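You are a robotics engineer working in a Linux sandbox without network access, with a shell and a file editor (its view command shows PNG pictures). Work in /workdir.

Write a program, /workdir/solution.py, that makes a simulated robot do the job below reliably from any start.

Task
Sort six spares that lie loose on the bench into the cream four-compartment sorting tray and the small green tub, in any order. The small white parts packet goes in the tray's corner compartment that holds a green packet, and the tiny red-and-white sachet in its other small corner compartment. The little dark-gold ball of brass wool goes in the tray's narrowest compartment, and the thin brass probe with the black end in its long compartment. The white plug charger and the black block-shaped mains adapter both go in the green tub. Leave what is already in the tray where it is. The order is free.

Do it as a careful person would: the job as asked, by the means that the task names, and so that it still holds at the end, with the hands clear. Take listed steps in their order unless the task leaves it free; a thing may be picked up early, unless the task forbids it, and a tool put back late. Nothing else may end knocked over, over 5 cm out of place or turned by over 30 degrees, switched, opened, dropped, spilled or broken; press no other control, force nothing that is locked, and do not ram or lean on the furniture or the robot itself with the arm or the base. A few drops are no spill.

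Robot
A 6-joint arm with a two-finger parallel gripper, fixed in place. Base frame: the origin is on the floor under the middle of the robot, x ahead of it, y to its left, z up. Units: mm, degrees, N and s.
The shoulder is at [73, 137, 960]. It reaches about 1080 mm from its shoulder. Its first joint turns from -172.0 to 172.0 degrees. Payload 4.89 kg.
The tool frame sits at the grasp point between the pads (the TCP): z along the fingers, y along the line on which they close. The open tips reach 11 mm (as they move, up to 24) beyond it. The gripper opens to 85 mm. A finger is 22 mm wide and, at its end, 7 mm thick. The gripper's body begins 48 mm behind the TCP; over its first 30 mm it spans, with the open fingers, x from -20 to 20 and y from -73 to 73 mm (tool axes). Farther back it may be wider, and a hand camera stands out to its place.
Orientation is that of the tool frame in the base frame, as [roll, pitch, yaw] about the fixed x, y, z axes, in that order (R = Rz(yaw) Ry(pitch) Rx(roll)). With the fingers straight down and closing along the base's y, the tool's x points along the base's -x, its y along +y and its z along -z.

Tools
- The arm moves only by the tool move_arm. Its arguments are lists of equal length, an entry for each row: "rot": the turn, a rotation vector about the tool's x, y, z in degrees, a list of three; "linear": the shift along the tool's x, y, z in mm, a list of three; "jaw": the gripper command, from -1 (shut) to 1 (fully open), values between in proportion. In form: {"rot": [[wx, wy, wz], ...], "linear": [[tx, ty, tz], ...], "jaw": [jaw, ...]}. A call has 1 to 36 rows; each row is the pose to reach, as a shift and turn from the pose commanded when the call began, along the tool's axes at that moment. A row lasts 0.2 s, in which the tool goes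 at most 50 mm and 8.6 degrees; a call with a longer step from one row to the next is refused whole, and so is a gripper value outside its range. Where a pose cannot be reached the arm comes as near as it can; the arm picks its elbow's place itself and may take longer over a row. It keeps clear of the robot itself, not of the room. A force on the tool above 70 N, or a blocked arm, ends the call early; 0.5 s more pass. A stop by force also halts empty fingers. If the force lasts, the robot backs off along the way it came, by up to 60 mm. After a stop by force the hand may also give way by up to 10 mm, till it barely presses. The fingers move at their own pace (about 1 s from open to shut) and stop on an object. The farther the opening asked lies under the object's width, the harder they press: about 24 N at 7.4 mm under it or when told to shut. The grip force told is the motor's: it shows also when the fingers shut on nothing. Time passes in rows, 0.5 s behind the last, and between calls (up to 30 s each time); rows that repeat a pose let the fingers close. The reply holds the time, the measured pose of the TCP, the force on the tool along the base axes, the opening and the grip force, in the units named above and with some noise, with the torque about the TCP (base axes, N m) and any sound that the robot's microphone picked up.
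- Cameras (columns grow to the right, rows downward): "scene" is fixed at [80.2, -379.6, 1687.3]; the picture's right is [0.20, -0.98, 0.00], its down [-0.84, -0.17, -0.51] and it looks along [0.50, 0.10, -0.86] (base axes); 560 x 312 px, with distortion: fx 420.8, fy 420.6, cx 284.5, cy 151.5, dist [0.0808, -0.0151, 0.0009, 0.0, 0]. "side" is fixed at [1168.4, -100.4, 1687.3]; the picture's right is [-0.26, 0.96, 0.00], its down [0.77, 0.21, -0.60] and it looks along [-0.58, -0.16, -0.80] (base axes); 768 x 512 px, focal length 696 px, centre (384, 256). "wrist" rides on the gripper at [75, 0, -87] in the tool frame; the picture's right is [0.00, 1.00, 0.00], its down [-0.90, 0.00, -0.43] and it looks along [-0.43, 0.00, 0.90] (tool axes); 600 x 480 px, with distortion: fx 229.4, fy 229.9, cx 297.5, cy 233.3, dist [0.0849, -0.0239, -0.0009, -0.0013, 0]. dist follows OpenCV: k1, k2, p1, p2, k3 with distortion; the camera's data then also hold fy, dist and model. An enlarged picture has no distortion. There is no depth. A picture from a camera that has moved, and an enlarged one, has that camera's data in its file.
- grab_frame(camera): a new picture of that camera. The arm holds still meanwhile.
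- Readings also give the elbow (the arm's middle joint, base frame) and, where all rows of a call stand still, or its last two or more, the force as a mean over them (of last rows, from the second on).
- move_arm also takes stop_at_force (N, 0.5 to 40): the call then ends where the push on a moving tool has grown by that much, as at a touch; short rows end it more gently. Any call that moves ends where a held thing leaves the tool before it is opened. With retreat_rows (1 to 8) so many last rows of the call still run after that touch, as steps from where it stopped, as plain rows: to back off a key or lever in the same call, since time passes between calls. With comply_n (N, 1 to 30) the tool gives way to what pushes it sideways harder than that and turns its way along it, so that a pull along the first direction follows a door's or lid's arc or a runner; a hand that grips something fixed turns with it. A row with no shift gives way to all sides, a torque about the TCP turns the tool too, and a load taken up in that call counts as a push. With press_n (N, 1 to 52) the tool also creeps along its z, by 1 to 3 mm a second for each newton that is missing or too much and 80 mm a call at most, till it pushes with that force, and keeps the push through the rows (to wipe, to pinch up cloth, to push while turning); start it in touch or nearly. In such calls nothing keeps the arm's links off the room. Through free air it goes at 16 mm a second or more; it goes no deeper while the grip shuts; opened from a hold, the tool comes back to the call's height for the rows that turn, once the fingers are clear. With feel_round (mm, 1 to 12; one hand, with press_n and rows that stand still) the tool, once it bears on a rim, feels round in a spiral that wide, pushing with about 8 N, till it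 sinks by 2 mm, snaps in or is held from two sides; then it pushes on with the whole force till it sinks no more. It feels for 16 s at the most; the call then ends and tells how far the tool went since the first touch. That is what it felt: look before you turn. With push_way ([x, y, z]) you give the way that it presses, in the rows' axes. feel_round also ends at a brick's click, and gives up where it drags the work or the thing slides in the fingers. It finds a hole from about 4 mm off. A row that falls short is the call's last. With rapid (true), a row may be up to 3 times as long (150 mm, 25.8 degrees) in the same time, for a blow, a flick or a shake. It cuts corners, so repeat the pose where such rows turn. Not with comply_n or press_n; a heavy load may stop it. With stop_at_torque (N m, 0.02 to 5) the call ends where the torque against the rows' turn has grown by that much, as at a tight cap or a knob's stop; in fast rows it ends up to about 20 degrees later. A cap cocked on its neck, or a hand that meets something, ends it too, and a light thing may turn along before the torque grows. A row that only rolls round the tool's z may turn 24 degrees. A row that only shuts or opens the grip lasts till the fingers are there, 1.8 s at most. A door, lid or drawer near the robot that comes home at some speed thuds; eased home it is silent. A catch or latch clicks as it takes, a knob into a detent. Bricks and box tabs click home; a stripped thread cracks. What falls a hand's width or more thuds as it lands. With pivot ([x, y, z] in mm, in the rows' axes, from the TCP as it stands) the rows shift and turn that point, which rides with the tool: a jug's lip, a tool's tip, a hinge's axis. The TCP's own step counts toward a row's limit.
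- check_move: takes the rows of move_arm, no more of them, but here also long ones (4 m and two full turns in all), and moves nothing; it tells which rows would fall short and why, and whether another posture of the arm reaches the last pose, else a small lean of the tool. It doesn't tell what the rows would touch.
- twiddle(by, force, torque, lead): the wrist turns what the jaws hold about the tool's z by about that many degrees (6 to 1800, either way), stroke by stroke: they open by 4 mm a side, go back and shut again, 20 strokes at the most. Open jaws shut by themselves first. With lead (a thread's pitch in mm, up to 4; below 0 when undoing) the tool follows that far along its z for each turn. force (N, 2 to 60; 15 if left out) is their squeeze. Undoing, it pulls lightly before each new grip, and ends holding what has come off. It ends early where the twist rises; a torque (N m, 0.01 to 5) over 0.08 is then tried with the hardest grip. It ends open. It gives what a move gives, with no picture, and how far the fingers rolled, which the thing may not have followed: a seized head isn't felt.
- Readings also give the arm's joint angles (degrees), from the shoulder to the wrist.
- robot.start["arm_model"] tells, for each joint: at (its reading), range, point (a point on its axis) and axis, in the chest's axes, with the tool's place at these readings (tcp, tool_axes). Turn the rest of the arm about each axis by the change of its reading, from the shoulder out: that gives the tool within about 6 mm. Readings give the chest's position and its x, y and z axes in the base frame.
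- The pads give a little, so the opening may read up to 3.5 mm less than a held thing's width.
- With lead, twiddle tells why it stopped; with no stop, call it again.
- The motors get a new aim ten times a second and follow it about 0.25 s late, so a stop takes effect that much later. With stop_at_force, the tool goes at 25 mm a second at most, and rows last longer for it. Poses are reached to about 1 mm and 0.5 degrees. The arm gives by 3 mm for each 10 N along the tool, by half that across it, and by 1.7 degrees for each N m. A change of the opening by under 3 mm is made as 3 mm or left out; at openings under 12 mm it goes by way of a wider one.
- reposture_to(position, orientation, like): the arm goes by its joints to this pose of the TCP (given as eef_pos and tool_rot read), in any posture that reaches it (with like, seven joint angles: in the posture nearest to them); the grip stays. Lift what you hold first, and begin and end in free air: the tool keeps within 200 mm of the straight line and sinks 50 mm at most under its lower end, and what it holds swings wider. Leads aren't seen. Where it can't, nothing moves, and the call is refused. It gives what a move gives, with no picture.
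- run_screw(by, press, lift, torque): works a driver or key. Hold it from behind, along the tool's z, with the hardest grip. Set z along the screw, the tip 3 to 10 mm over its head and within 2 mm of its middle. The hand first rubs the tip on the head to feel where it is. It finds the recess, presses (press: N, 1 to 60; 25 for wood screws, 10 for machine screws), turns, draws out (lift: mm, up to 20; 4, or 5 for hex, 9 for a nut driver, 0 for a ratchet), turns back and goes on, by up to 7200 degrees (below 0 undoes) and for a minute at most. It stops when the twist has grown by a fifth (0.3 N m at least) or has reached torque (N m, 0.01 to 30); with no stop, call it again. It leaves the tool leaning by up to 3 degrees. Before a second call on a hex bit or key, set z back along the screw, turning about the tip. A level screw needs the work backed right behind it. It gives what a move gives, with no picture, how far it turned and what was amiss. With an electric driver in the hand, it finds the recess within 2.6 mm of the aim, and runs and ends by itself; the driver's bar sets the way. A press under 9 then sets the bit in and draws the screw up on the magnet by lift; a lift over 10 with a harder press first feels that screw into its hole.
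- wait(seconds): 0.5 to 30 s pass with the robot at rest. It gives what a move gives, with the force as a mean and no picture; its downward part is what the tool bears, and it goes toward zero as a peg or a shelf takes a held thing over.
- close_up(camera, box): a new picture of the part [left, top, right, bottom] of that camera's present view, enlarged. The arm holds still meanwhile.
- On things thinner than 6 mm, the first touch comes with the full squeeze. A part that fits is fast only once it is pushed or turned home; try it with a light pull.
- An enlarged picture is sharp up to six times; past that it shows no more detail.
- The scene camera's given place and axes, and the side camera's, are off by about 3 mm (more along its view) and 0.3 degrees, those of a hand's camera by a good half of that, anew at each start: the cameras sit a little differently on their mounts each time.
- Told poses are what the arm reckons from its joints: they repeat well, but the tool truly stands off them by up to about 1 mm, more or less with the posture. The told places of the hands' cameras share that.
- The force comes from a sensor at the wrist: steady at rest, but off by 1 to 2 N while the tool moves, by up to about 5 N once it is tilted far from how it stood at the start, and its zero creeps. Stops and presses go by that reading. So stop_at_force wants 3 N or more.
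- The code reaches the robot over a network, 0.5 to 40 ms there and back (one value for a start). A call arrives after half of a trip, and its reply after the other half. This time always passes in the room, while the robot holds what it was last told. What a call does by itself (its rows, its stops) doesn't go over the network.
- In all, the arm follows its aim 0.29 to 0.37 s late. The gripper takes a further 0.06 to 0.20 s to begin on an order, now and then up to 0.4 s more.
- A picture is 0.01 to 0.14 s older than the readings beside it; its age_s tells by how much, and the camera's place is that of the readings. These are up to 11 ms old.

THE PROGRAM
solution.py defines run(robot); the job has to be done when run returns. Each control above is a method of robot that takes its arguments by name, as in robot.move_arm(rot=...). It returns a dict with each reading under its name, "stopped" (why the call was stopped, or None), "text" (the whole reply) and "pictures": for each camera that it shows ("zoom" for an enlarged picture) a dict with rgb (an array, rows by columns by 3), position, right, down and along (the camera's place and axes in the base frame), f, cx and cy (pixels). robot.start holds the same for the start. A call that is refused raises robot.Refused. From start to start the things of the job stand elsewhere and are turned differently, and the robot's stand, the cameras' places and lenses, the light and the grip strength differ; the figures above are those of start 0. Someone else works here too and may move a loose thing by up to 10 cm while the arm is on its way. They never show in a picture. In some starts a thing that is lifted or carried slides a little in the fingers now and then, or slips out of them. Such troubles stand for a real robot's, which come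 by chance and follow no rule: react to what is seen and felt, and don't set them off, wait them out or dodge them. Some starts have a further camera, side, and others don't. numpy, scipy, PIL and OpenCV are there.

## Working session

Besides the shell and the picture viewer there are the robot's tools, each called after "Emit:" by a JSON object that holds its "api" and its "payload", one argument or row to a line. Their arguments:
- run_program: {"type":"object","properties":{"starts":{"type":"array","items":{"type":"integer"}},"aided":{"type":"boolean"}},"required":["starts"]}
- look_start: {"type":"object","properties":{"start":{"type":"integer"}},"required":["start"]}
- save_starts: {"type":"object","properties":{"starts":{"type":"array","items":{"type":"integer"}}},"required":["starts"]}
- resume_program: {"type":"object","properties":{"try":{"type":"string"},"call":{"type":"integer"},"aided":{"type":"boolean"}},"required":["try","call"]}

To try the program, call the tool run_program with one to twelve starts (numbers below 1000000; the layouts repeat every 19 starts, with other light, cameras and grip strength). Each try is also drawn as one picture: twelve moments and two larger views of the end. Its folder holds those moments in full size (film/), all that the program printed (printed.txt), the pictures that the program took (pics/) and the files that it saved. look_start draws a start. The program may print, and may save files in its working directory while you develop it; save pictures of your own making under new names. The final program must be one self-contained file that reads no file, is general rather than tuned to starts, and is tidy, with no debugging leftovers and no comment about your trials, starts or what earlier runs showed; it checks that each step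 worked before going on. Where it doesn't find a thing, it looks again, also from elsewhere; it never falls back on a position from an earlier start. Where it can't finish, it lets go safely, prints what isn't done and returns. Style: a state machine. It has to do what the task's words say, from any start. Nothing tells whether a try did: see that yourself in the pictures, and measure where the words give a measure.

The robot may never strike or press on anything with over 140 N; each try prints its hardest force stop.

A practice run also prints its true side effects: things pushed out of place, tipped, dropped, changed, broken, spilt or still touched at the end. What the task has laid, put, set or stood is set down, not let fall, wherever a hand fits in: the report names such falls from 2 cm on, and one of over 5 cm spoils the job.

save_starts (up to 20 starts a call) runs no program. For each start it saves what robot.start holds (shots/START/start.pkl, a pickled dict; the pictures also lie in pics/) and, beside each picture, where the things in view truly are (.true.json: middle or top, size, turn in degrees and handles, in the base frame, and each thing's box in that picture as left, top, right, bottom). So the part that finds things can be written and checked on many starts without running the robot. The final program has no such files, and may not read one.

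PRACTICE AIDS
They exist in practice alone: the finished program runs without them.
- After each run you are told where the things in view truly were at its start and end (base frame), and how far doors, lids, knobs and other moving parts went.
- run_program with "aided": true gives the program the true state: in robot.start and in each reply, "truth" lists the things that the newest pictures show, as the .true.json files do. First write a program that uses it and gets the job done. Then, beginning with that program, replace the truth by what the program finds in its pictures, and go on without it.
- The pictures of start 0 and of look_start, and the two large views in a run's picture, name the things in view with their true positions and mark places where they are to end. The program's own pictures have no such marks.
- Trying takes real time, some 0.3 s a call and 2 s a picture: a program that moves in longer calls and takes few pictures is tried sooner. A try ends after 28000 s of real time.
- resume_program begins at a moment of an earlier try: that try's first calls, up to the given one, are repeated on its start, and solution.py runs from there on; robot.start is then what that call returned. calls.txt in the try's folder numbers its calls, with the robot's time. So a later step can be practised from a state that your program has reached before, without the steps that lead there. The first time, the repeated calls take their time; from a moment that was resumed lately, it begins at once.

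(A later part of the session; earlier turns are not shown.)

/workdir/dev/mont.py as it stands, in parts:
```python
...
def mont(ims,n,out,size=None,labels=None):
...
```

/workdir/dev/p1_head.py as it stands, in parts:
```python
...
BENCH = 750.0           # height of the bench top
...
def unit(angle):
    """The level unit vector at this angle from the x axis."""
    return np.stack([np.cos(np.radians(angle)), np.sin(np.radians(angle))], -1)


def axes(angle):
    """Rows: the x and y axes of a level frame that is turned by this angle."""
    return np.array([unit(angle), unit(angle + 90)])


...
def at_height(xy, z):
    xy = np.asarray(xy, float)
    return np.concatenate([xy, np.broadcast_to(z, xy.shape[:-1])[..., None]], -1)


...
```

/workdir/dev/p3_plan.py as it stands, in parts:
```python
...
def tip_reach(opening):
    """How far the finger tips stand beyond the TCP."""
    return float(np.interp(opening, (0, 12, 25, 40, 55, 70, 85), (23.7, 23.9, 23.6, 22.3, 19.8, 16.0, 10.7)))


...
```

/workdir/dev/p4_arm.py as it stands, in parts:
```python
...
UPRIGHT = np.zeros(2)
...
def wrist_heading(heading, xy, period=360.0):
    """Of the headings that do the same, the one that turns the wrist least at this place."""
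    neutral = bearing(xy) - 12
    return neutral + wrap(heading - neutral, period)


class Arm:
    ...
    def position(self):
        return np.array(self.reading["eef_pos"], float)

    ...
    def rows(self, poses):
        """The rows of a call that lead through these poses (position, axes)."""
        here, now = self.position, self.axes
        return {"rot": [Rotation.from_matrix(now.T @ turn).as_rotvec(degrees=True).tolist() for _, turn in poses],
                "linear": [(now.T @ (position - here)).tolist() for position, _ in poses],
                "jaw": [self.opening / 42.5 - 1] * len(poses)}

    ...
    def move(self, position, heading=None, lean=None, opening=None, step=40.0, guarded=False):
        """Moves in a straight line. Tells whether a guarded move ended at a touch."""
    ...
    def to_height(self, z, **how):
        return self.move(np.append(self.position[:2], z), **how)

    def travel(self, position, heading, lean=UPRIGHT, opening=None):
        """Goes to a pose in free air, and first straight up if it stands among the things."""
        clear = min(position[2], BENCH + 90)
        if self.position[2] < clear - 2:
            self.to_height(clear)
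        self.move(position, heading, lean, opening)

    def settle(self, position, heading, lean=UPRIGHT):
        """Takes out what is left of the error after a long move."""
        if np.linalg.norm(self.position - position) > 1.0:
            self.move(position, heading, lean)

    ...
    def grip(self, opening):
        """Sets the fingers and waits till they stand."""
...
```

```bash
cd /workdir/runs/005_start0; head -150 trace.txt | cut -c1-260
```

```text
SURVEY None
  1 t1 mv2 [593.3, 84.1, 1060.1] g85.1 F[0.3, -0.3, -0.5]  
  2 check every row is in reach
  3 t4 mv9 [742.7, -184.5, 1080.1] g85.1 F[0.4, 0.4, 0.1]  
  4 pic 0
  5 check every row is in reach
  6 t8 mv7 [648.3, -404.4, 1080.1] g85.1 F[1.4, 0.6, -0.7]  
  7 pic 1
  8 t12 mv7 [470.7, -293.7, 1080.6] g85.1 F[1.1, 1.1, -0.4]  
  9 pic 2
  10 t15 mv6 [539.3, -133.9, 1079.6] g85.1 F[0.2, 0.6, 0.6]  
  11 pic 3
  12 check every row is in reach
  13 t19 mv13 [500.9, -576.9, 1081.1] g85.1 F[0.9, 0.6, 0.0]  
  14 pic 4
  15 check every row is in reach
  16 t24 mv18 [765.3, 40.6, 1079.9] g85.1 F[0.8, 0.6, -0.2]  
  17 pic 5
  18 t26 mv7 [551.0, 67.7, 1079.1] g85.1 F[0.9, 0.0, -0.4]  
  19 pic 6
  20 t30 mv15 [333.5, -443.5, 1079.1] g85.1 F[0.3, 1.3, 0.4]  
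  21 pic 7
=> tray(720.3,-533.3,y36,h25,b750,s0.86) tub(813.4,-106.8,y45,h40,b750,s0.99) adapter(487.9,-176.1,y44,h26,b750,s1.00) charger(575.7,-262.6,y156,h24,b750,s0.93) charger(415.3,-301.3,y81,h24,b750,s0.66) packet(401.1,-299.7,y171,h17,b750,s1.00) sachet(469.7,-337
CALIBRATE None
  22 check every row is in reach
  23 t35 mv17 [852.4, -147.1, 862.0] g85.1 F[-0.1, 0.9, 0.3]  
  24 pic 8
  25 check every row is in reach
  26 t37 mv8 [814.7, -172.7, 875.1] g85.1 F[0.1, 0.4, 0.4]  
  27 pic 9
  28 check every row is in reach
  29 t41 mv13 [826.5, -107.3, 875.0] g85.1 F[0.1, 0.7, -0.2]  
  30 pic 10
  31 check every row is in reach
  32 t42 mv3 [885.6, -117.4, 874.8] g85.1 F[0.3, 0.9, 0.2]  
  33 pic 11
  34 check every row is in reach
  35 t45 mv13 [830.9, -45.9, 875.7] g85.1 F[0.4, -0.1, -0.1]  
  36 pic 12
=> [-0.5  1.  -0.2] tub(812.4,-106.5,y45,h40,b750,s1.00) [cpu 0.3]
MAP_TRAY None
  37 check would fall short: row 1 (row 1: joint 3 at its end (1 is at the should
  38 check every row is in reach
  39 t50 mv20 [732.1, -556.7, 949.6] g85.1 F[0.5, 0.7, -0.1]  
  40 pic 13
=> tray(720.9,-532.9,y36,h25,b750,s0.92) {'packet': 'first corner', 'sachet': 'second corner', 'ball': 'narrow', 'probe': 'long'} [cpu 0.1]
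CHOOSE None
LOOK adapter
  41 t54 mv15 [517.0, -148.6, 841.0] g85.1 F[-0.1, -0.1, -0.1]  
  42 pic 14
=> ['adapter(488.2,-175.1,y44,h26,b750,s0.99)'] true [489.0, -175.0, 763.0] -136.0 [cpu 0.4]
GRASP adapter
  43 t56 mv3 [488.7, -175.3, 824.6] g51.2 F[-0.5, 0.0, 0.4]  
  44 t59 mv13G [487.9, -175.4, 786.3] g51.2 F[0.6, 0.6, 1.0]  
  45 t61 mv6G [487.6, -175.3, 781.0] g51.2 F[0.3, 0.2, 0.8]  
  46 t62 mv3 [487.6, -175.3, 781.1] g34.6 F[0.3, 0.4, 1.1]  
=> along 0 open 51 cross False cost 0.1 mid [-0.6 -0.  18.1] [cpu 0.0]
CARRY adapter
  47 t64 mv4 [487.6, -175.1, 829.6] g34.6 F[-0.5, 0.7, -0.4] inhand [-2. -0. 19.] tilt 0  
  48 t67 mv14 [818.6, -100.1, 829.2] g34.6 F[-0.2, -0.1, -0.6] inhand [-0.  0. 18.] tilt 0  
  49 pic 15
=> [array([ 818.8, -100.1]), np.float64(-45.1), array([0., 0.]), np.float64(752.0)] [cpu 0.1]
SET_DOWN adapter
  50 t68 mv2 [818.4, -100.3, 825.3] g34.6 F[-0.1, 0.0, 0.3] inhand [-0.  1. 18.] tilt 0  
  51 t72 mv13G [819.1, -99.5, 791.2] g34.6 F[0.1, 0.0, 0.3] inhand [-1.  0. 18.] tilt 0  
  52 t75 mv14G [818.2, -99.6, 782.9] g34.6 F[0.6, 0.7, 0.6] inhand [-1.  0. 18.] tilt 0 stopped in row 13: the force on the tool changed by as much as was asked; the commanded pose now lies on the r 
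  53 t76 mv3 [818.2, -99.6, 782.9] g39.3 F[0.6, 0.8, 0.4] inhand [-1.  0. 18.] tilt 0  
  54 t78 mv7 [818.7, -99.4, 828.1] g39.3 F[0.4, 0.3, -0.8]  
CHECK adapter
  55 check every row is in reach
  56 t80 mv2 [818.8, -99.6, 839.6] g39.3 F[-0.2, 0.4, -0.7]  
  57 t82 mv3 [851.0, -145.2, 865.3] g85.1 F[0.3, 0.4, -0.1]  
  58 pic 16
=> adapter(818.6,-100.5,y135,h26,b752,s1.00) true [819.0, -100.0, 765.0] 135.0 t0; tub(812.6,-106.7,y45,h40,b750,s0.99) tray(720.9,-532.9,y36,h25,b750,s0.92) [cpu 0.1]
MAKE_ROOM adapter
  59 t84 mv3 [793.5, -125.9, 824.6] g0.0 F[0.6, 0.9, 0.2]  
  60 t85 mv3 [793.5, -125.9, 824.6] g0.0 F[0.6, 0.8, 0.1]  
  61 t88 mv14G [793.9, -125.7, 779.8] g0.0 F[-0.4, -0.1, 0.6]  
  62 t92 mv18G [811.0, -107.5, 779.5] g0.0 F[-0.1, 0.5, -0.1]  
  63 t94 mv2 [808.5, -110.2, 779.4] g0.0 F[-0.4, 0.1, 0.0]  
  64 t95 mv6 [808.0, -110.1, 840.5] g0.0 F[0.4, 0.1, -0.1]  
CHECK adapter
  65 check every row is in reach
  66 t97 mv3 [851.7, -145.4, 865.5] g84.8 F[0.1, 0.6, -0.3]  
  67 pic 17
=> adapter(831.9,-86.3,y135,h26,b752,s1.00) true [833.0, -86.0, 765.0] 135.0 t0; tub(812.4,-106.7,y45,h40,b750,s0.99) tray(720.9,-532.9,y36,h25,b750,s0.92) [cpu 0.1]
CHOOSE adapter
LOOK charger
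  68 t99 mv8 [611.5, -278.8, 842.4] g84.8 F[0.5, 0.5, -0.3]  
  69 pic 18
=> ['charger(576.4,-262.1,y151,h24,b750,s0.99)'] true [569.0, -257.0, 762.0] 151.0 [cpu 0.4]
GRASP charger
  70 t101 mv3 [577.3, -262.2, 824.7] g52.1 F[0.3, 0.5, -0.1]  
  71 t104 mv13G [575.7, -261.7, 785.1] g52.1 F[-0.3, 1.1, 0.3]  
  72 t106 mv5G [575.8, -262.8, 781.2] g52.1 F[-0.3, 0.5, -0.5]  
  73 t107 mv3 [575.9, -262.9, 781.5] g36.0 F[-0.1, 0.5, 1.0]  
=> along 0 open 52 cross False cost 0.0 mid [-0.2  0.  19.5] [cpu 0.0]
CARRY charger
  74 t109 mv4 [576.0, -262.7, 829.8] g36.0 F[0.9, 0.2, -0.8] inhand [ 9.  0. 19.] tilt 0  
  75 t113 mv17 [800.2, -118.6, 831.7] g36.0 F[0.0, 0.5, -0.1] inhand [ 9.  0. 20.] tilt 0  
  76 pic 19
=> [array([ 799.8, -119.4]), np.float64(-134.9), array([16.9, 17. ]), np.float64(752.0)] [cpu 0.1]
SET_DOWN charger
  77 t115 mv5 [793.9, -125.8, 830.9] g36.0 F[-0.1, 0.8, -1.5] inhand [10.  0. 20.] tilt 24  
  78 t116 mv2 [794.9, -124.5, 829.6] g36.0 F[-0.1, 0.7, -1.0] inhand [10. -0. 19.] tilt 24  
  79 t119 mv13G [793.8, -124.6, 795.0] g36.0 F[0.7, 0.5, 0.1] inhand [10.  1. 20.] tilt 24  
  80 t122 mv13G [794.0, -124.6, 788.4] g36.0 F[-0.1, 1.0, 0.0] inhand [10.  0. 19.] tilt 24 stopped in row 11: the force on the tool changed by as much as was asked; the commanded pose now lies on the r 
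  81 t123 mv3 [794.0, -124.6, 788.4] g39.9 F[-0.1, 0.9, -0.1] inhand [ 9.  0. 21.] tilt 19  
  82 t126 mv7 [781.5, -137.4, 829.1] g39.9 F[-0.4, 0.6, 0.4]  
CHECK charger
  83 check every row is in reach
  84 t126 mv2 [781.3, -137.4, 840.8] g39.9 F[0.4, 0.0, -0.7]  
  85 t131 mv18 [851.5, -145.7, 864.1] g85.1 F[0.3, 0.2, 0.2]  
  86 pic 20
=> charger(798.4,-119.5,y44,h24,b761,s0.92) true [806.0, -113.0, 773.0] 45.0 t19; tub(812.2,-106.7,y45,h40,b750,s0.99) tray(720.9,-532.9,y36,h25,b750,s0.92) [cpu 0.2]
CHOOSE charger
LOOK packet
  87 t134 mv13 [439.7, -305.4, 843.6] g85.1 F[0.2, 0.7, 0.3]  
  88 pic 21
=> ['packet(401.2,-299.0,y171,h17,b750,s1.00)'] true [402.0, -299.0, 759.0] -9.0 [cpu 0.4]
GRASP packet
  89 t136 mv3 [401.8, -298.7, 825.5] g52.5 F[0.0, -0.3, 0.5]  
  90 t139 mv14G [401.2, -299.6, 780.2] g52.5 F[0.2, 0.1, -0.3]  
  91 t141 mv5G [400.7, -298.5, 775.4] g52.5 F[0.8, 1.0, -0.2]  
  92 t143 mv3 [400.8, -298.5, 775.5] g36.0 F[0.8, 1.1, 0.2]  
=> along 0 open 52 cross False cost 0.0 mid [-0.4 -0.  17. ] [cpu 0.0]
CARRY packet
  93 check every row is in reach
  94 t144 mv3 [400.7, -298.3, 813.9] g36.0 F[0.4, 0.2, -0.4] inhand [-1. -0. 17.] tilt 0  
  95 t147 mv9 [572.9, -454.1, 812.7] g36.0 F[0.3, 0.9, -0.1] inhand [-1.  0. 17.] tilt 0  
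  96 t148 mv4 [624.7, -526.4, 813.6] g36.0 F[0.7, 0.7, -0.3] inhand [-1.  1. 17.] tilt 0  
  97 pic 22
=> [array([ 625.3, -526.2]), np.float64(-54.1), array([ 0., -0.]), np.float64(752.0)] [cpu 0.3]
SET_DOWN packet
  98 t149 mv2 [625.7, -526.0, 809.2] g36.0 F[0.0, 0.6, -0.4] inhand [-2.  0. 17.] tilt 0  
  99 t152 mv9G [625.0, -525.6, 785.9] g36.0 F[0.3, -0.2, -0.4] inhand [-2.  0. 17.] tilt 0  
  100 t155 mv14G [625.1, -526.6, 777.8] g36.0 F[0.8, 0.7, 0.5] inhand [-1.  0. 17.] tilt 0 stopped in row 12: the force on the tool changed by as much as was asked; the commanded pose now lies on the r 
  101 t156 mv3 [624.8, -525.5, 777.7] g40.3 F[0.6, 0.3, 0.3] inhand [-2. -0. 17.] tilt 0  
  102 t158 mv7 [624.6, -525.5, 822.5] g40.3 F[-0.2, 1.1, -0.6]  
CHECK packet
  103 check every row is in reach
  104 t159 mv2 [624.6, -525.4, 840.1] g40.3 F[-0.4, 0.3, 0.1]  
  105 t161 mv6 [744.6, -565.2, 949.9] g84.8 F[0.2, 0.8, -0.4]  
  106 pic 23
=> packet(625.6,-527.5,y126,h17,b752,s0.92) true [626.0, -527.0, 761.0] -54.0 t0; tub(812.2,-106.7,y45,h40,b750,s0.99) tray(720.7,-532.6,y36,h25,b750,s0.88) [cpu 0.1]
CHOOSE packet
LOOK sachet
  107 t165 mv14 [503.7, -318.1, 841.3] g84.8 F[0.2, -0.2, -0.7]  
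  108 pic 24
=> ['sachet(470.7,-336.9,y29,h5,b750,s0.97)'] true [472.0, -337.0, 752.0] 29.0 [cpu 0.3]
```

View /workdir/runs/005_start0/film.png

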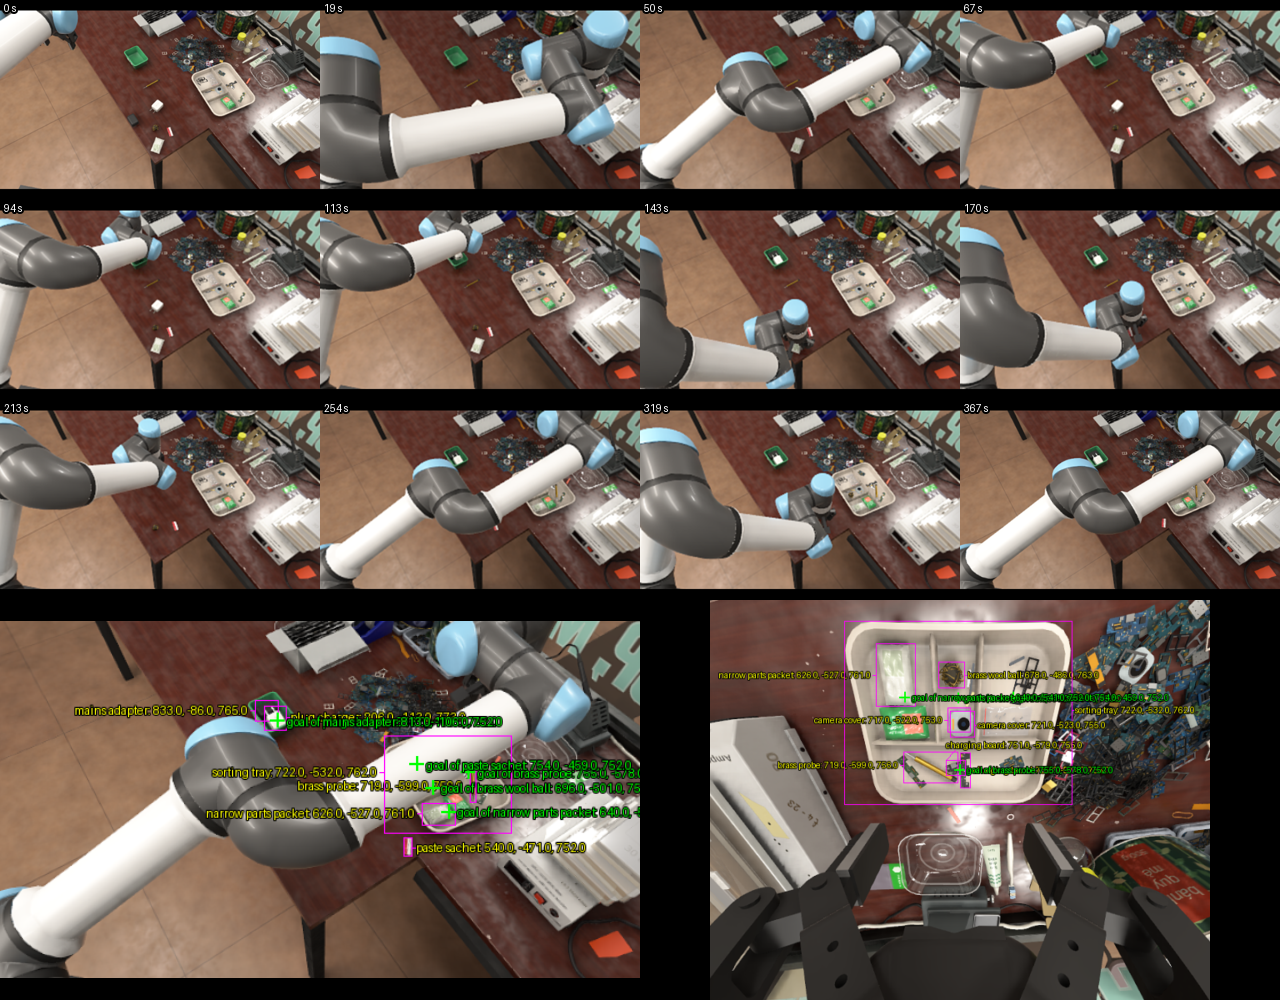

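```bash
cd /workdir/runs/005_start0; sed -n 151,400p trace.txt | cut -c1-230 | grep -v "check every"
```

```text
GRASP sachet
  109 t166 mv3 [471.0, -336.6, 825.1] g32.0 F[0.3, 0.2, 0.4]  
  110 t170 mv15G [470.5, -336.8, 779.2] g32.0 F[0.1, 0.4, 0.5]  
  111 t172 mv8G [470.7, -336.9, 773.0] g32.0 F[0.6, 0.5, 3.5]  
  112 t174 mv3 [470.7, -336.9, 774.0] g15.2 F[-0.1, 1.2, 6.8]  
=> along 0 open 32 cross False cost 0.1 mid [ 0.  -0.  21.5] [cpu 0.0]
CARRY sachet
  114 t176 mv3 [470.9, -337.3, 809.7] g15.2 F[0.1, -0.1, -0.4] inhand [-0.  0. 22.] tilt 0  
  115 t177 mv12 [510.1, -345.2, 809.4] g0.0 F[0.2, 0.5, 0.0] inhand [ 8. -8. 57.] tilt 0 stopped in row 5: the held thing left the tool; the commanded pose is now the measured one 
!! CARRY: Slipped 
RECOVER sachet
  116 t179 mv4 [510.1, -345.2, 849.9] g0.0 F[-0.1, 0.8, 0.3]  
CHOOSE sachet
SEARCH sachet
  117 t181 mv6 [562.9, -312.3, 970.1] g84.8 F[-0.8, 0.4, -0.3]  
  118 pic 25
=> ['sachet(500.9,-352.9,y29,h5,b750,s0.99)'] true [502.0, -353.0, 752.0] 28.0 [cpu 0.5]
CHOOSE sachet
LOOK sachet
  119 t184 mv10 [535.9, -333.3, 841.8] g84.8 F[0.4, 0.7, 1.2]  
  120 pic 26
=> ['sachet(500.8,-352.4,y28,h5,b750,s0.97)'] true [502.0, -353.0, 752.0] 28.0 [cpu 0.2]
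GRASP sachet
  121 t185 mv3 [500.1, -352.0, 825.0] g32.3 F[0.4, 0.5, 0.3]  
  122 t189 mv15G [500.9, -352.2, 779.5] g32.3 F[0.1, 0.7, 0.3]  
  123 t191 mv8G [501.2, -352.5, 773.1] g32.3 F[0.7, -0.1, 1.3] stopped in row 8: the force on the tool changed by as much as was asked; the commanded pose now lies on the ro 
  124 t192 mv2 [501.2, -352.5, 774.0] g32.3 F[0.9, 0.4, 0.4]  
  125 t194 mv3 [501.2, -352.4, 776.1] g13.5 F[-0.1, 0.4, 5.1]  
=> along 0 open 32 cross False cost 0.1 mid [ 0.4  0.  23.6] [cpu 0.0]
CARRY sachet
  127 t195 mv3 [501.4, -352.6, 812.4] g0.0 F[0.7, -0.5, -0.5] inhand [-1. -2. 60.] tilt 0 stopped in row 3: the held thing left the tool; the commanded pose is now the measured one 
!! CARRY: Slipped 
RECOVER sachet
  128 t196 mv4 [501.2, -352.6, 850.1] g0.0 F[0.2, 0.8, 0.2]  
CHOOSE sachet
SEARCH sachet
  129 t199 mv10 [554.3, -320.4, 969.8] g84.8 F[0.5, 0.0, 0.2]  
  130 pic 27
=> ['sachet(501.2,-354.1,y28,h5,b750,s1.00)'] true [503.0, -354.0, 752.0] 28.0 [cpu 0.5]
CHOOSE sachet
LOOK probe
  132 t202 mv7 [720.7, -242.3, 841.4] g84.8 F[0.0, 0.5, 0.4]  
  133 pic 28
=> ['probe(693.3,-213.8,y135,h8,b750,s1.00)'] true [690.0, -209.0, 754.0] -135.0 [cpu 0.3]
GRASP probe
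  134 t203 mv3 [692.9, -214.3, 825.4] g24.4 F[0.8, 0.3, -0.3]  
  135 t207 mv15G [693.9, -214.3, 779.3] g24.4 F[0.7, 0.5, -0.4]  
  136 t209 mv8G [693.4, -213.7, 773.6] g24.4 F[0.0, 1.0, 0.2] stopped in row 8: the force on the tool changed by as much as was asked; the commanded pose now lies on the ro 
  137 t210 mv2 [693.4, -213.7, 773.6] g24.4 F[0.3, 1.1, 0.0]  
  138 t212 mv3 [693.3, -213.7, 774.5] g7.6 F[0.8, 0.7, 0.2]  
=> along 0 open 24 cross False cost 0.0 mid [-0.1 -0.  20.5] [cpu 0.0]
CARRY probe
  140 t213 mv3 [693.3, -213.7, 812.2] g7.6 F[-0.6, 0.1, -0.1] inhand [ 6.  1. 21.] tilt 90  
  141 t216 mv9 [602.9, -432.1, 813.4] g7.6 F[0.7, 0.3, -0.7] inhand [ 5. -0. 20.] tilt 90  
  142 t218 mv8 [725.0, -598.1, 812.4] g7.6 F[0.2, 1.1, 0.0] inhand [ 5. -0. 20.] tilt 90  
  143 pic 29
=> [array([ 724.1, -598.7]), np.float64(5.9), array([ 0., -0.]), np.float64(752.0)] [cpu 0.3]
SET_DOWN probe
  144 t219 mv2 [724.0, -598.5, 808.3] g7.6 F[0.4, 0.4, 0.3] inhand [ 5.  0. 21.] tilt 90  
  145 t222 mv9G [724.5, -598.3, 784.2] g7.3 F[0.5, 0.4, -0.7] inhand [ 6. -0. 21.] tilt 90  
  146 t224 mv13G [723.6, -598.4, 776.8] g7.3 F[0.2, 0.1, 0.9] inhand [ 6. -0. 21.] tilt 90 stopped in row 12: the force on the tool changed by as much as was asked; the commanded pose now lies on the r 
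  147 t226 mv3 [723.9, -599.2, 776.6] g14.5 F[0.1, 0.7, -0.2] inhand [ 5.  1. 21.] tilt 90  
  148 t228 mv7 [723.8, -599.1, 821.7] g14.5 F[-0.1, 0.4, 0.0]  
CHECK probe
  150 t229 mv2 [723.9, -599.0, 839.8] g14.5 F[0.2, 0.3, 0.1]  
  151 t232 mv10 [744.6, -564.4, 950.3] g85.1 F[-0.2, 0.7, -0.7]  
  152 pic 30
=> probe(723.4,-599.1,y5,h8,b752,s0.99) true [719.0, -599.0, 756.0] -84.0 t90; tub(812.2,-106.7,y45,h40,b750,s0.99) tray(720.9,-533.0,y36,h25,b750,s0.88) [cpu 0.4]
CHOOSE probe
LOOK ball
  153 t235 mv11 [506.9, -294.5, 842.6] g85.1 F[0.6, 0.3, 0.4]  
  154 pic 31
=> ['ball(473.3,-275.4,y0,h21,b750,s1.00)'] true [474.0, -274.0, 760.0] -133.0 [cpu 0.2]
GRASP ball
  155 t237 mv3 [473.3, -275.5, 825.7] g37.3 F[0.5, -0.3, 0.0]  
  156 t240 mv14G [473.6, -276.0, 780.7] g37.3 F[0.3, -0.1, 0.1]  
  157 t242 mv5G [473.3, -275.0, 776.0] g37.3 F[0.6, 0.6, 0.4]  
  158 t244 mv3 [473.3, -275.0, 776.1] g20.8 F[0.8, 0.5, 0.2]  
=> along 0 open 37 cross False cost 0.0 mid [-0.3 -0.  15.6] [cpu 0.0]
CARRY ball
  160 t245 mv3 [473.1, -275.1, 814.5] g20.8 F[0.3, 0.1, -0.3] inhand [ 0. -0. 16.] tilt 1  
  161 t248 mv11 [626.8, -415.7, 814.3] g20.8 F[0.6, 0.6, 0.1] inhand [-0. -0. 15.] tilt 1  
  162 t250 mv4 [677.8, -486.4, 814.0] g20.8 F[-0.3, 0.7, -0.2] inhand [-0.  0. 15.] tilt 1  
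  163 pic 32
  165 t251 mv2 [677.6, -486.3, 840.7] g20.8 F[-0.2, -0.2, 0.2] inhand [-0.  0. 16.] tilt 1  
  166 t254 mv14 [744.1, -565.2, 949.7] g20.8 F[0.2, 0.5, 0.0] inhand [ 0.  0. 16.] tilt 1  
  167 pic 33
  169 t258 mv14 [678.7, -486.4, 825.2] g20.8 F[0.2, 0.3, 0.4] inhand [-0.  0. 15.] tilt 1  
=> [array([ 678.1, -486.4]), np.float64(35.6), array([ 0., -0.]), np.float64(752.0)] [cpu 0.6]
SET_DOWN ball
  170 t259 mv2 [677.4, -486.6, 810.0] g20.8 F[0.4, 0.7, 0.2] inhand [-0. -1. 16.] tilt 0  
  171 t262 mv9G [677.6, -486.6, 785.7] g20.8 F[0.4, 0.5, 0.0] inhand [-0. -1. 16.] tilt 1  
  172 t265 mv13G [678.4, -486.5, 778.0] g20.8 F[-0.2, 0.0, 0.0] inhand [-1.  0. 15.] tilt 1 stopped in row 13: the force on the tool changed by as much as was asked; the commanded pose now lies on the r 
  173 t266 mv3 [678.3, -486.5, 778.0] g25.7 F[-0.3, 0.3, -0.2] inhand [-0.  1. 15.] tilt 0  
  174 t268 mv7 [678.4, -486.6, 822.9] g25.7 F[0.4, 0.9, -0.6]  
CHECK ball
  176 t269 mv2 [678.3, -486.4, 839.9] g25.7 F[0.7, 0.5, -0.3]  
  177 t273 mv14 [743.8, -566.0, 950.2] g85.1 F[0.7, 0.2, -0.4]  
  178 pic 34
=> ball(677.7,-486.9,y-20,h21,b752,s1.00) true [678.0, -486.0, 763.0] -68.0 t0; tub(812.2,-106.7,y45,h40,b750,s0.99) tray(720.9,-533.2,y36,h25,b750,s0.88) [cpu 0.1]
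CHOOSE ball
LOOK sachet
  179 t276 mv13 [536.4, -334.8, 842.6] g85.1 F[0.6, 0.5, -0.4]  
  180 pic 35
=> ['sachet(501.5,-354.1,y28,h5,b750,s0.98)'] true [503.0, -354.0, 752.0] 28.0 [cpu 0.2]
GRASP sachet
  181 t278 mv3 [501.5, -354.2, 825.3] g31.7 F[0.0, 0.9, -0.3]  
  182 t282 mv15G [501.7, -354.2, 779.2] g31.7 F[0.7, 0.1, 0.1]  
  183 t284 mv8G [501.5, -354.3, 773.2] g31.7 F[0.0, 1.4, 0.3] stopped in row 8: the force on the tool changed by as much as was asked; the commanded pose now lies on the ro 
  184 t285 mv2 [501.6, -354.0, 774.3] g31.7 F[-0.4, 0.8, 0.0]  
  185 t287 mv3 [501.6, -354.4, 776.8] g13.2 F[-0.5, 1.4, 5.7]  
=> along 0 open 32 cross False cost 0.1 mid [-0.1  0.  24.3] [cpu 0.0]
CARRY sachet
  187 t288 mv3 [501.8, -353.9, 812.1] g0.0 F[0.3, 0.9, 0.3] inhand [-1. -6. 60.] tilt 0 stopped in row 3: the held thing left the tool; the commanded pose is now the measured one 
!! CARRY: Slipped 
RECOVER sachet
  188 t289 mv4 [501.5, -353.8, 849.6] g0.0 F[0.5, 0.1, -1.3]  
CHOOSE sachet
SEARCH sachet
  189 t292 mv10 [554.8, -321.5, 970.4] g85.1 F[0.5, 0.4, -0.2]  
  190 pic 36
=> ['sachet(504.1,-358.8,y28,h5,b750,s1.00)'] true [505.0, -359.0, 752.0] 28.0 [cpu 0.6]
CHOOSE sachet
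LOOK sachet
  191 t295 mv10 [539.6, -340.0, 842.0] g85.1 F[0.1, 0.6, -0.4]  
  192 pic 37
=> ['sachet(503.8,-358.2,y28,h5,b750,s0.97)'] true [505.0, -359.0, 752.0] 28.0 [cpu 0.2]
GRASP sachet
  193 t297 mv3 [503.8, -358.1, 824.5] g32.3 F[0.1, 0.8, -0.4]  
  194 t301 mv14G [503.8, -358.7, 779.6] g32.3 F[0.6, 1.2, 0.3]  
  195 t303 mv8G [504.0, -358.5, 773.2] g32.3 F[0.9, 0.3, 2.5]  
  196 t305 mv3 [503.5, -358.2, 774.0] g15.5 F[0.0, 1.1, 4.7]  
=> along 0 open 32 cross False cost 0.1 mid [-0.3 -0.  21.5] [cpu 0.0]
CARRY sachet
  198 t306 mv3 [503.4, -358.0, 809.3] g0.0 F[-0.1, 0.3, 0.2] inhand [-1. -8. 57.] tilt 0 stopped in row 3: the held thing left the tool; the commanded pose is now the measured one 
!! CARRY: Slipped 
RECOVER sachet
  199 t307 mv4 [503.4, -357.9, 849.7] g0.0 F[0.0, 0.6, -1.0]  
CHOOSE sachet
SEARCH sachet
  200 t310 mv10 [555.9, -326.0, 970.7] g85.1 F[0.0, 0.1, -0.1]  
  201 pic 38
=> ['sachet(507.3,-365.5,y26,h5,b750,s0.99)'] true [508.0, -365.0, 752.0] 25.0 [cpu 0.6]
CHOOSE sachet
LOOK sachet
  202 t313 mv10 [544.1, -348.4, 841.7] g85.1 F[-0.1, 0.7, 0.4]  
  203 pic 39
=> ['sachet(507.2,-364.9,y25,h5,b750,s0.96)'] true [508.0, -365.0, 752.0] 25.0 [cpu 0.2]
GRASP sachet
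  204 t315 mv3 [506.8, -364.9, 824.9] g32.0 F[0.8, -0.5, 0.0]  
  205 t319 mv14G [507.1, -364.9, 779.7] g32.0 F[0.5, 1.3, -0.4]  
  206 t321 mv8G [506.9, -364.8, 773.1] g32.0 F[0.2, 0.2, 0.7] stopped in row 8: the force on the tool changed by as much as was asked; the commanded pose now lies on the ro 
  207 t322 mv2 [506.7, -364.8, 774.1] g32.0 F[0.0, 0.0, -0.6]  
  208 t324 mv3 [507.2, -365.0, 776.1] g13.5 F[-0.7, 0.4, 4.7]  
=> along 0 open 32 cross False cost 0.1 mid [-0.1  0.  23.6] [cpu 0.0]
CARRY sachet
  210 t325 mv3 [506.9, -365.0, 812.4] g3.6 F[-0.2, 0.4, -0.3] inhand [-1.  2. 28.] tilt 68  
!! CARRY: Slipped 
RECOVER sachet
  211 t327 mv4 [507.2, -365.0, 850.1] g3.6 F[0.2, 1.3, -0.9]  
CHOOSE sachet
SEARCH sachet
  212 t329 mv9 [559.8, -333.4, 970.1] g85.1 F[-0.1, 0.2, -0.3]  {'heard': 'thud'}
  213 pic 40
=> ['sachet(536.4,-446.6,y5,h5,b750,s0.99)'] true [538.0, -446.0, 752.0] 5.0 [cpu 0.4]
CHOOSE sachet
LOOK sachet
  214 t332 mv7 [576.6, -443.5, 841.3] g85.1 F[0.3, 0.9, -0.1]  
  215 pic 41
=> ['sachet(536.8,-445.9,y4,h5,b750,s0.99)'] true [538.0, -446.0, 752.0] 5.0 [cpu 0.1]
GRASP sachet
  216 t333 mv3 [537.2, -445.1, 825.3] g31.7 F[1.0, 0.8, 0.2]  
  217 t337 mv15G [536.8, -446.7, 779.2] g31.7 F[0.7, 0.6, -0.1]  
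  218 t339 mv8G [536.7, -446.1, 773.1] g32.0 F[0.4, 0.9, 2.4]  
  219 t341 mv3 [536.7, -446.0, 773.9] g15.2 F[0.3, 2.2, 6.7]  
=> along 0 open 32 cross False cost 0.0 mid [-0.1  0.  21.4] [cpu 0.0]
CARRY sachet
  221 t342 mv3 [536.4, -445.6, 809.5] g14.9 F[-0.3, -0.3, 0.5] inhand [-1.  1. 21.] tilt 1  
  222 t343 mv18 [542.5, -442.6, 809.6] g0.0 F[-0.2, 0.7, -0.7] inhand [  2. -27.  58.] tilt 0 stopped in row 1: the held thing left the tool; the commanded pose is now the measured one 
!! CARRY: Slipped 
RECOVER sachet
  223 t345 mv4 [542.5, -442.3, 850.4] g0.0 F[-0.1, 0.5, 0.1]  
CHOOSE sachet
SEARCH sachet
  224 t346 mv6 [596.7, -415.2, 969.9] g85.1 F[-0.3, -0.3, -0.5]  
  225 pic 42
=> ['sachet(539.1,-470.1,y4,h5,b750,s1.00)'] true [540.0, -470.0, 752.0] 4.0 [cpu 0.5]
CHOOSE sachet
LOOK sachet
  226 t349 mv7 [579.6, -467.2, 841.8] g85.1 F[-0.4, 0.6, 0.2]  
  227 pic 43
=> ['sachet(539.0,-470.1,y4,h5,b750,s0.99)'] true [540.0, -470.0, 752.0] 4.0 [cpu 0.2]
GRASP sachet
  228 t350 mv3 [538.7, -470.3, 824.8] g32.3 F[0.5, 0.3, 0.0]  
  229 t354 mv14G [539.2, -469.8, 779.6] g32.3 F[0.4, 0.2, 0.0]  
  230 t356 mv8G [539.7, -470.2, 773.1] g32.3 F[0.6, 0.0, 2.8]  
  231 t358 mv3 [539.6, -469.9, 773.9] g15.2 F[-0.4, 2.8, 7.3]  
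=> along 0 open 32 cross False cost 0.0 mid [ 0.6 -0.  21.4] [cpu 0.0]
CARRY sachet
  233 t359 mv3 [539.6, -470.4, 809.0] g0.0 F[0.4, 0.8, -0.1] inhand [-0. -1. 57.] tilt 0 stopped in row 3: the held thing left the tool; the commanded pose is now the measured one 
!! CARRY: Slipped 
RECOVER sachet
  234 t360 mv4 [539.6, -470.4, 850.1] g0.0 F[0.6, 0.8, 0.2]  
CHOOSE sachet
FINAL_CHECK sachet
  236 t364 mv13 [851.3, -144.9, 865.2] g85.1 F[0.1, 0.4, 0.2]  
  237 pic 44
  239 t367 mv13 [742.0, -566.2, 949.4] g85.1 F[0.7, 0.8, -0.2]  
  240 pic 45
FINISH sachet
!! not done: sachet
```

```bash
cd /workdir/dev; cat mont.py; cat > tp.py <<'E'
import pickle,cv2,sys,numpy as np
def pics(run):
    P=pickle.load(open(f'/workdir/runs/{run}/pics.pkl','rb'))
    for p in P: p['pic']['rgb']=cv2.imdecode(p['pic']['rgb'],1)
    return P
if __name__=='__main__':
    from mont import mont
    P=pics(sys.argv[1]); ids=[int(a) for a in sys.argv[2:]]
    n=min(len(ids),3 if len(ids)!=4 else 2)
    mont([P[i]['pic']['rgb'] for i in ids],n,'/tmp/m.png',(1300//n,int(1300//n*0.8)),[f"{i} {P[i]['state']} {P[i]['name']}" for i in ids])
E
python3 tp.py 005_start0 24 26 41 43; python3 - <<'E'
import sys; sys.path.insert(0,'/workdir/dev')
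from tp import pics
P=pics('005_start0')
print(P[24]['truth']['paste sachet']); print(P[24]['pic']['rgb'].shape)
E
```

```text
import cv2,numpy as np,sys
def mont(ims,n,out,size=None,labels=None):
    ims=[cv2.imread(i) if isinstance(i,str) else i for i in ims]
    w,h=size or ims[0].shape[1::-1]
    res=[]
    for k,i in enumerate(ims):
        if i.ndim==2: i=cv2.cvtColor(i,cv2.COLOR_GRAY2BGR)
        s=min(w/i.shape[1],h/i.shape[0]); j=cv2.resize(i,(int(i.shape[1]*s),int(i.shape[0]*s)),interpolation=cv2.INTER_AREA if s<1 else cv2.INTER_LINEAR)
        c=np.zeros((h,w,3),np.uint8); c[:j.shape[0],:j.shape[1]]=j
        if labels: cv2.putText(c,str(labels[k]),(3,14),0,0.45,(0,255,255),1)
        res.append(c)
    while len(res)%n: res.append(np.zeros((h,w,3),np.uint8))
    cv2.imwrite(out,np.vstack([np.hstack(res[i:i+n]) for i in range(0,len(res),n)]))
if __name__=='__main__': mont(sys.argv[3:],int(sys.argv[1]),sys.argv[2])
{'name': 'paste sachet', 'centre': [472.0, -337.0, 752.0], 'size': [40.0, 16.0, 5.0], 'yaw': 29.0, 'tilt': 0, 'foot_top_z': [750.0, 755.0]}
(479, 600, 3)
```

View /tmp/m.png

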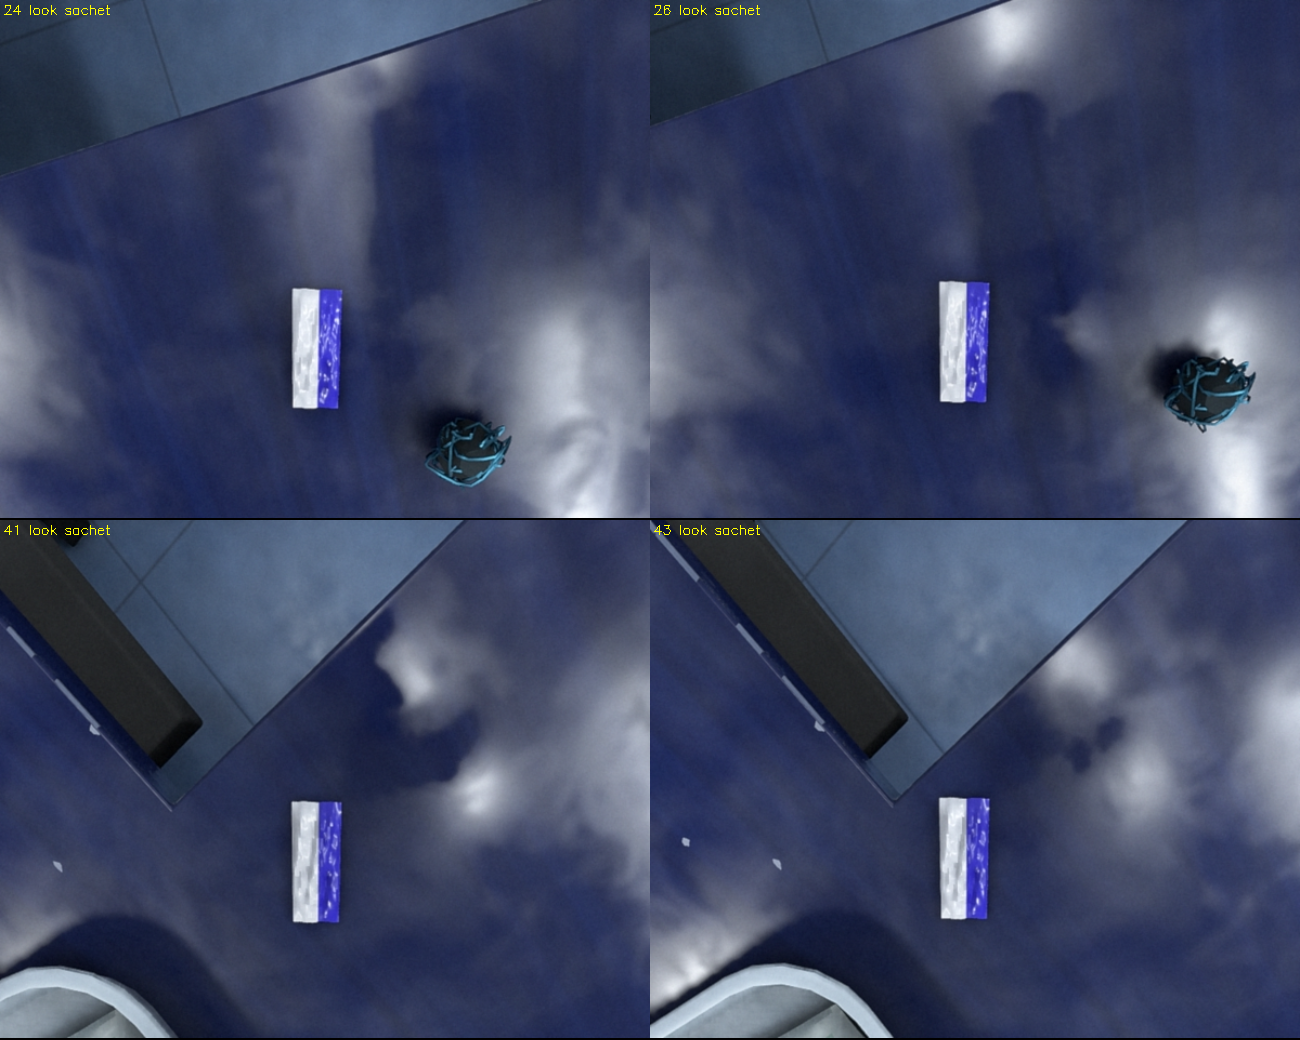

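```bash
cd /workdir/dev; sed -i "s/mont(\[P\[i\]\['pic'\]\['rgb'\] for/mont([P[i]['pic']['rgb'][...,::-1].copy() for/" tp.py
cat > exp1.py <<'E'

def run(robot):
    arm=Arm(robot); L=[]
    def T():
        r=robot.grab_frame(camera='wrist'); 
        return {t['name']:t for t in r['truth']}.get('paste sachet')
    def rel():
        t={t['name']:t for t in arm.reading.get('truth',[])}.get('paste sachet')
        if not t: return 'g%.1f ?'%arm.gap
        return 'g%.1f/%.0fN z%.1f Fz%.1f %s t%s'%(arm.gap,arm.reading['finger_force'],arm.position[2],arm.reading['ft_force'][2],(arm.axes.T@(np.array(t['centre'])-arm.position)).round(0),t['tilt'])
    t={t['name']:t for t in robot.start['truth']}['paste sachet']
    home=np.array(t['centre'][:2])
    for k,(way,press,close) in enumerate(EXPS):
        xy=np.array(t['centre'][:2]); h=wrist_heading(t['yaw']+90*way,xy,180); w=(16,40)[way]
        arm.travel(at_height(xy+30*unit(h),BENCH+100),h,opening=w+14)
        t=T(); xy=np.array(t['centre'][:2])-0.5; h=wrist_heading(t['yaw']+90*way,xy,180)
        arm.move(at_height(xy,BENCH+40),h,UPRIGHT); arm.settle(at_height(xy,BENCH+40),h)
        arm.move(at_height(xy,BENCH+tip_reach(w)+4),h,UPRIGHT,step=3)
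        arm.move(at_height(xy,BENCH+tip_reach(w)-press),h,UPRIGHT,step=2)
        a=rel()
        arm.opening=close
        arm.reading=robot.move_arm(**arm.rows([(arm.position,arm.axes)]*6))
        b=rel(); c=d=e=''
        try:
            arm.move(arm.position+[0,0,6],step=2); c=rel()
            arm.move(arm.position+[0,0,10],step=5); d=rel()
            for s in (1,-1,1,-1):
                arm.move(arm.position+[40*s,-20*s,0],h+30*(s>0),UPRIGHT,step=30)
            arm.reading=robot.wait(seconds=10)
            e=rel()
            arm.move(at_height(home,BENCH+tip_reach(w)+1),h,UPRIGHT,step=10)
        except Blocked as x: e+=' LOST '+rel()
        arm.grip(w+14)
        L.append(f'way{way} press{press} close{close}:\n   {a} | {b} | {c} | {d} | {e}')
        arm.to_height(BENCH+100); t=T() or t
    open('trace.txt','w').write('\n'.join(L)+'\n')
EXPS=[(0,1,0),(0,3,0),(0,5,0),(0,1,14),(0,3,14),(0,1,12.5),(0,3,12.5),(1,0,0),(1,2,0),(1,1,37),(1,3,37),(1,1,38.5)]
E
cat p1_head.py p2_see.py p3_plan.py p4_arm.py exp1.py > ../solution.py
```

```text
(no output)
```

Emit:
{"api": "run_program", "payload": {
  "starts": [0],
  "aided": true
}}

```text
start 0: the program crashed; ended at 233 s after 121 calls; force stops 0; side effects: none; picture: runs/006_start0/film.png
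truly, at the start (base frame, mm): plug charger middle [569.0, -257.0, 762.0], turned 151.0 degrees; green tub top [813.0, -106.0, 752.0], turned -135.0 degrees; mains adapter middle [489.0, -175.0, 763.0], turned -136.0 degrees; brass wool ball middle [474.0, -274.0, 760.0], turned -133.0 degrees; front middle compartment top [696.0, -500.0, 752.0], turned -144.0 degrees; brass probe middle [690.0, -209.0, 754.0], turned -135.0 degrees; long back compartment top [755.0, -577.0, 752.0], turned -144.0 degrees; paste sachet middle [472.0, -337.0, 752.0], turned 29.0 degrees; front left compartment top [753.0, -458.0, 752.0], turned -144.0 degrees; narrow parts packet middle [402.0, -299.0, 759.0], turned -9.0 degrees; front right compartment top [640.0, -541.0, 752.0], turned -144.0 degrees; good parts tub middle [813.0, -106.0, 770.0], turned -135.0 degrees
truly, at the end (base frame, mm): 
Traceback (most recent call last):
  File "solution.py", line 684, in run
    t=T(); xy=np.array(t['centre'][:2])-0.5; h=wrist_heading(t['yaw']+90*way,xy,180)
                       ~^^^^^^^^^^
TypeError: 'NoneType' object is not subscriptable
```

```bash
cd /workdir/runs/; cat 006*/trace.txt
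```

```text
cat: '006*/trace.txt': No such file or directory
```

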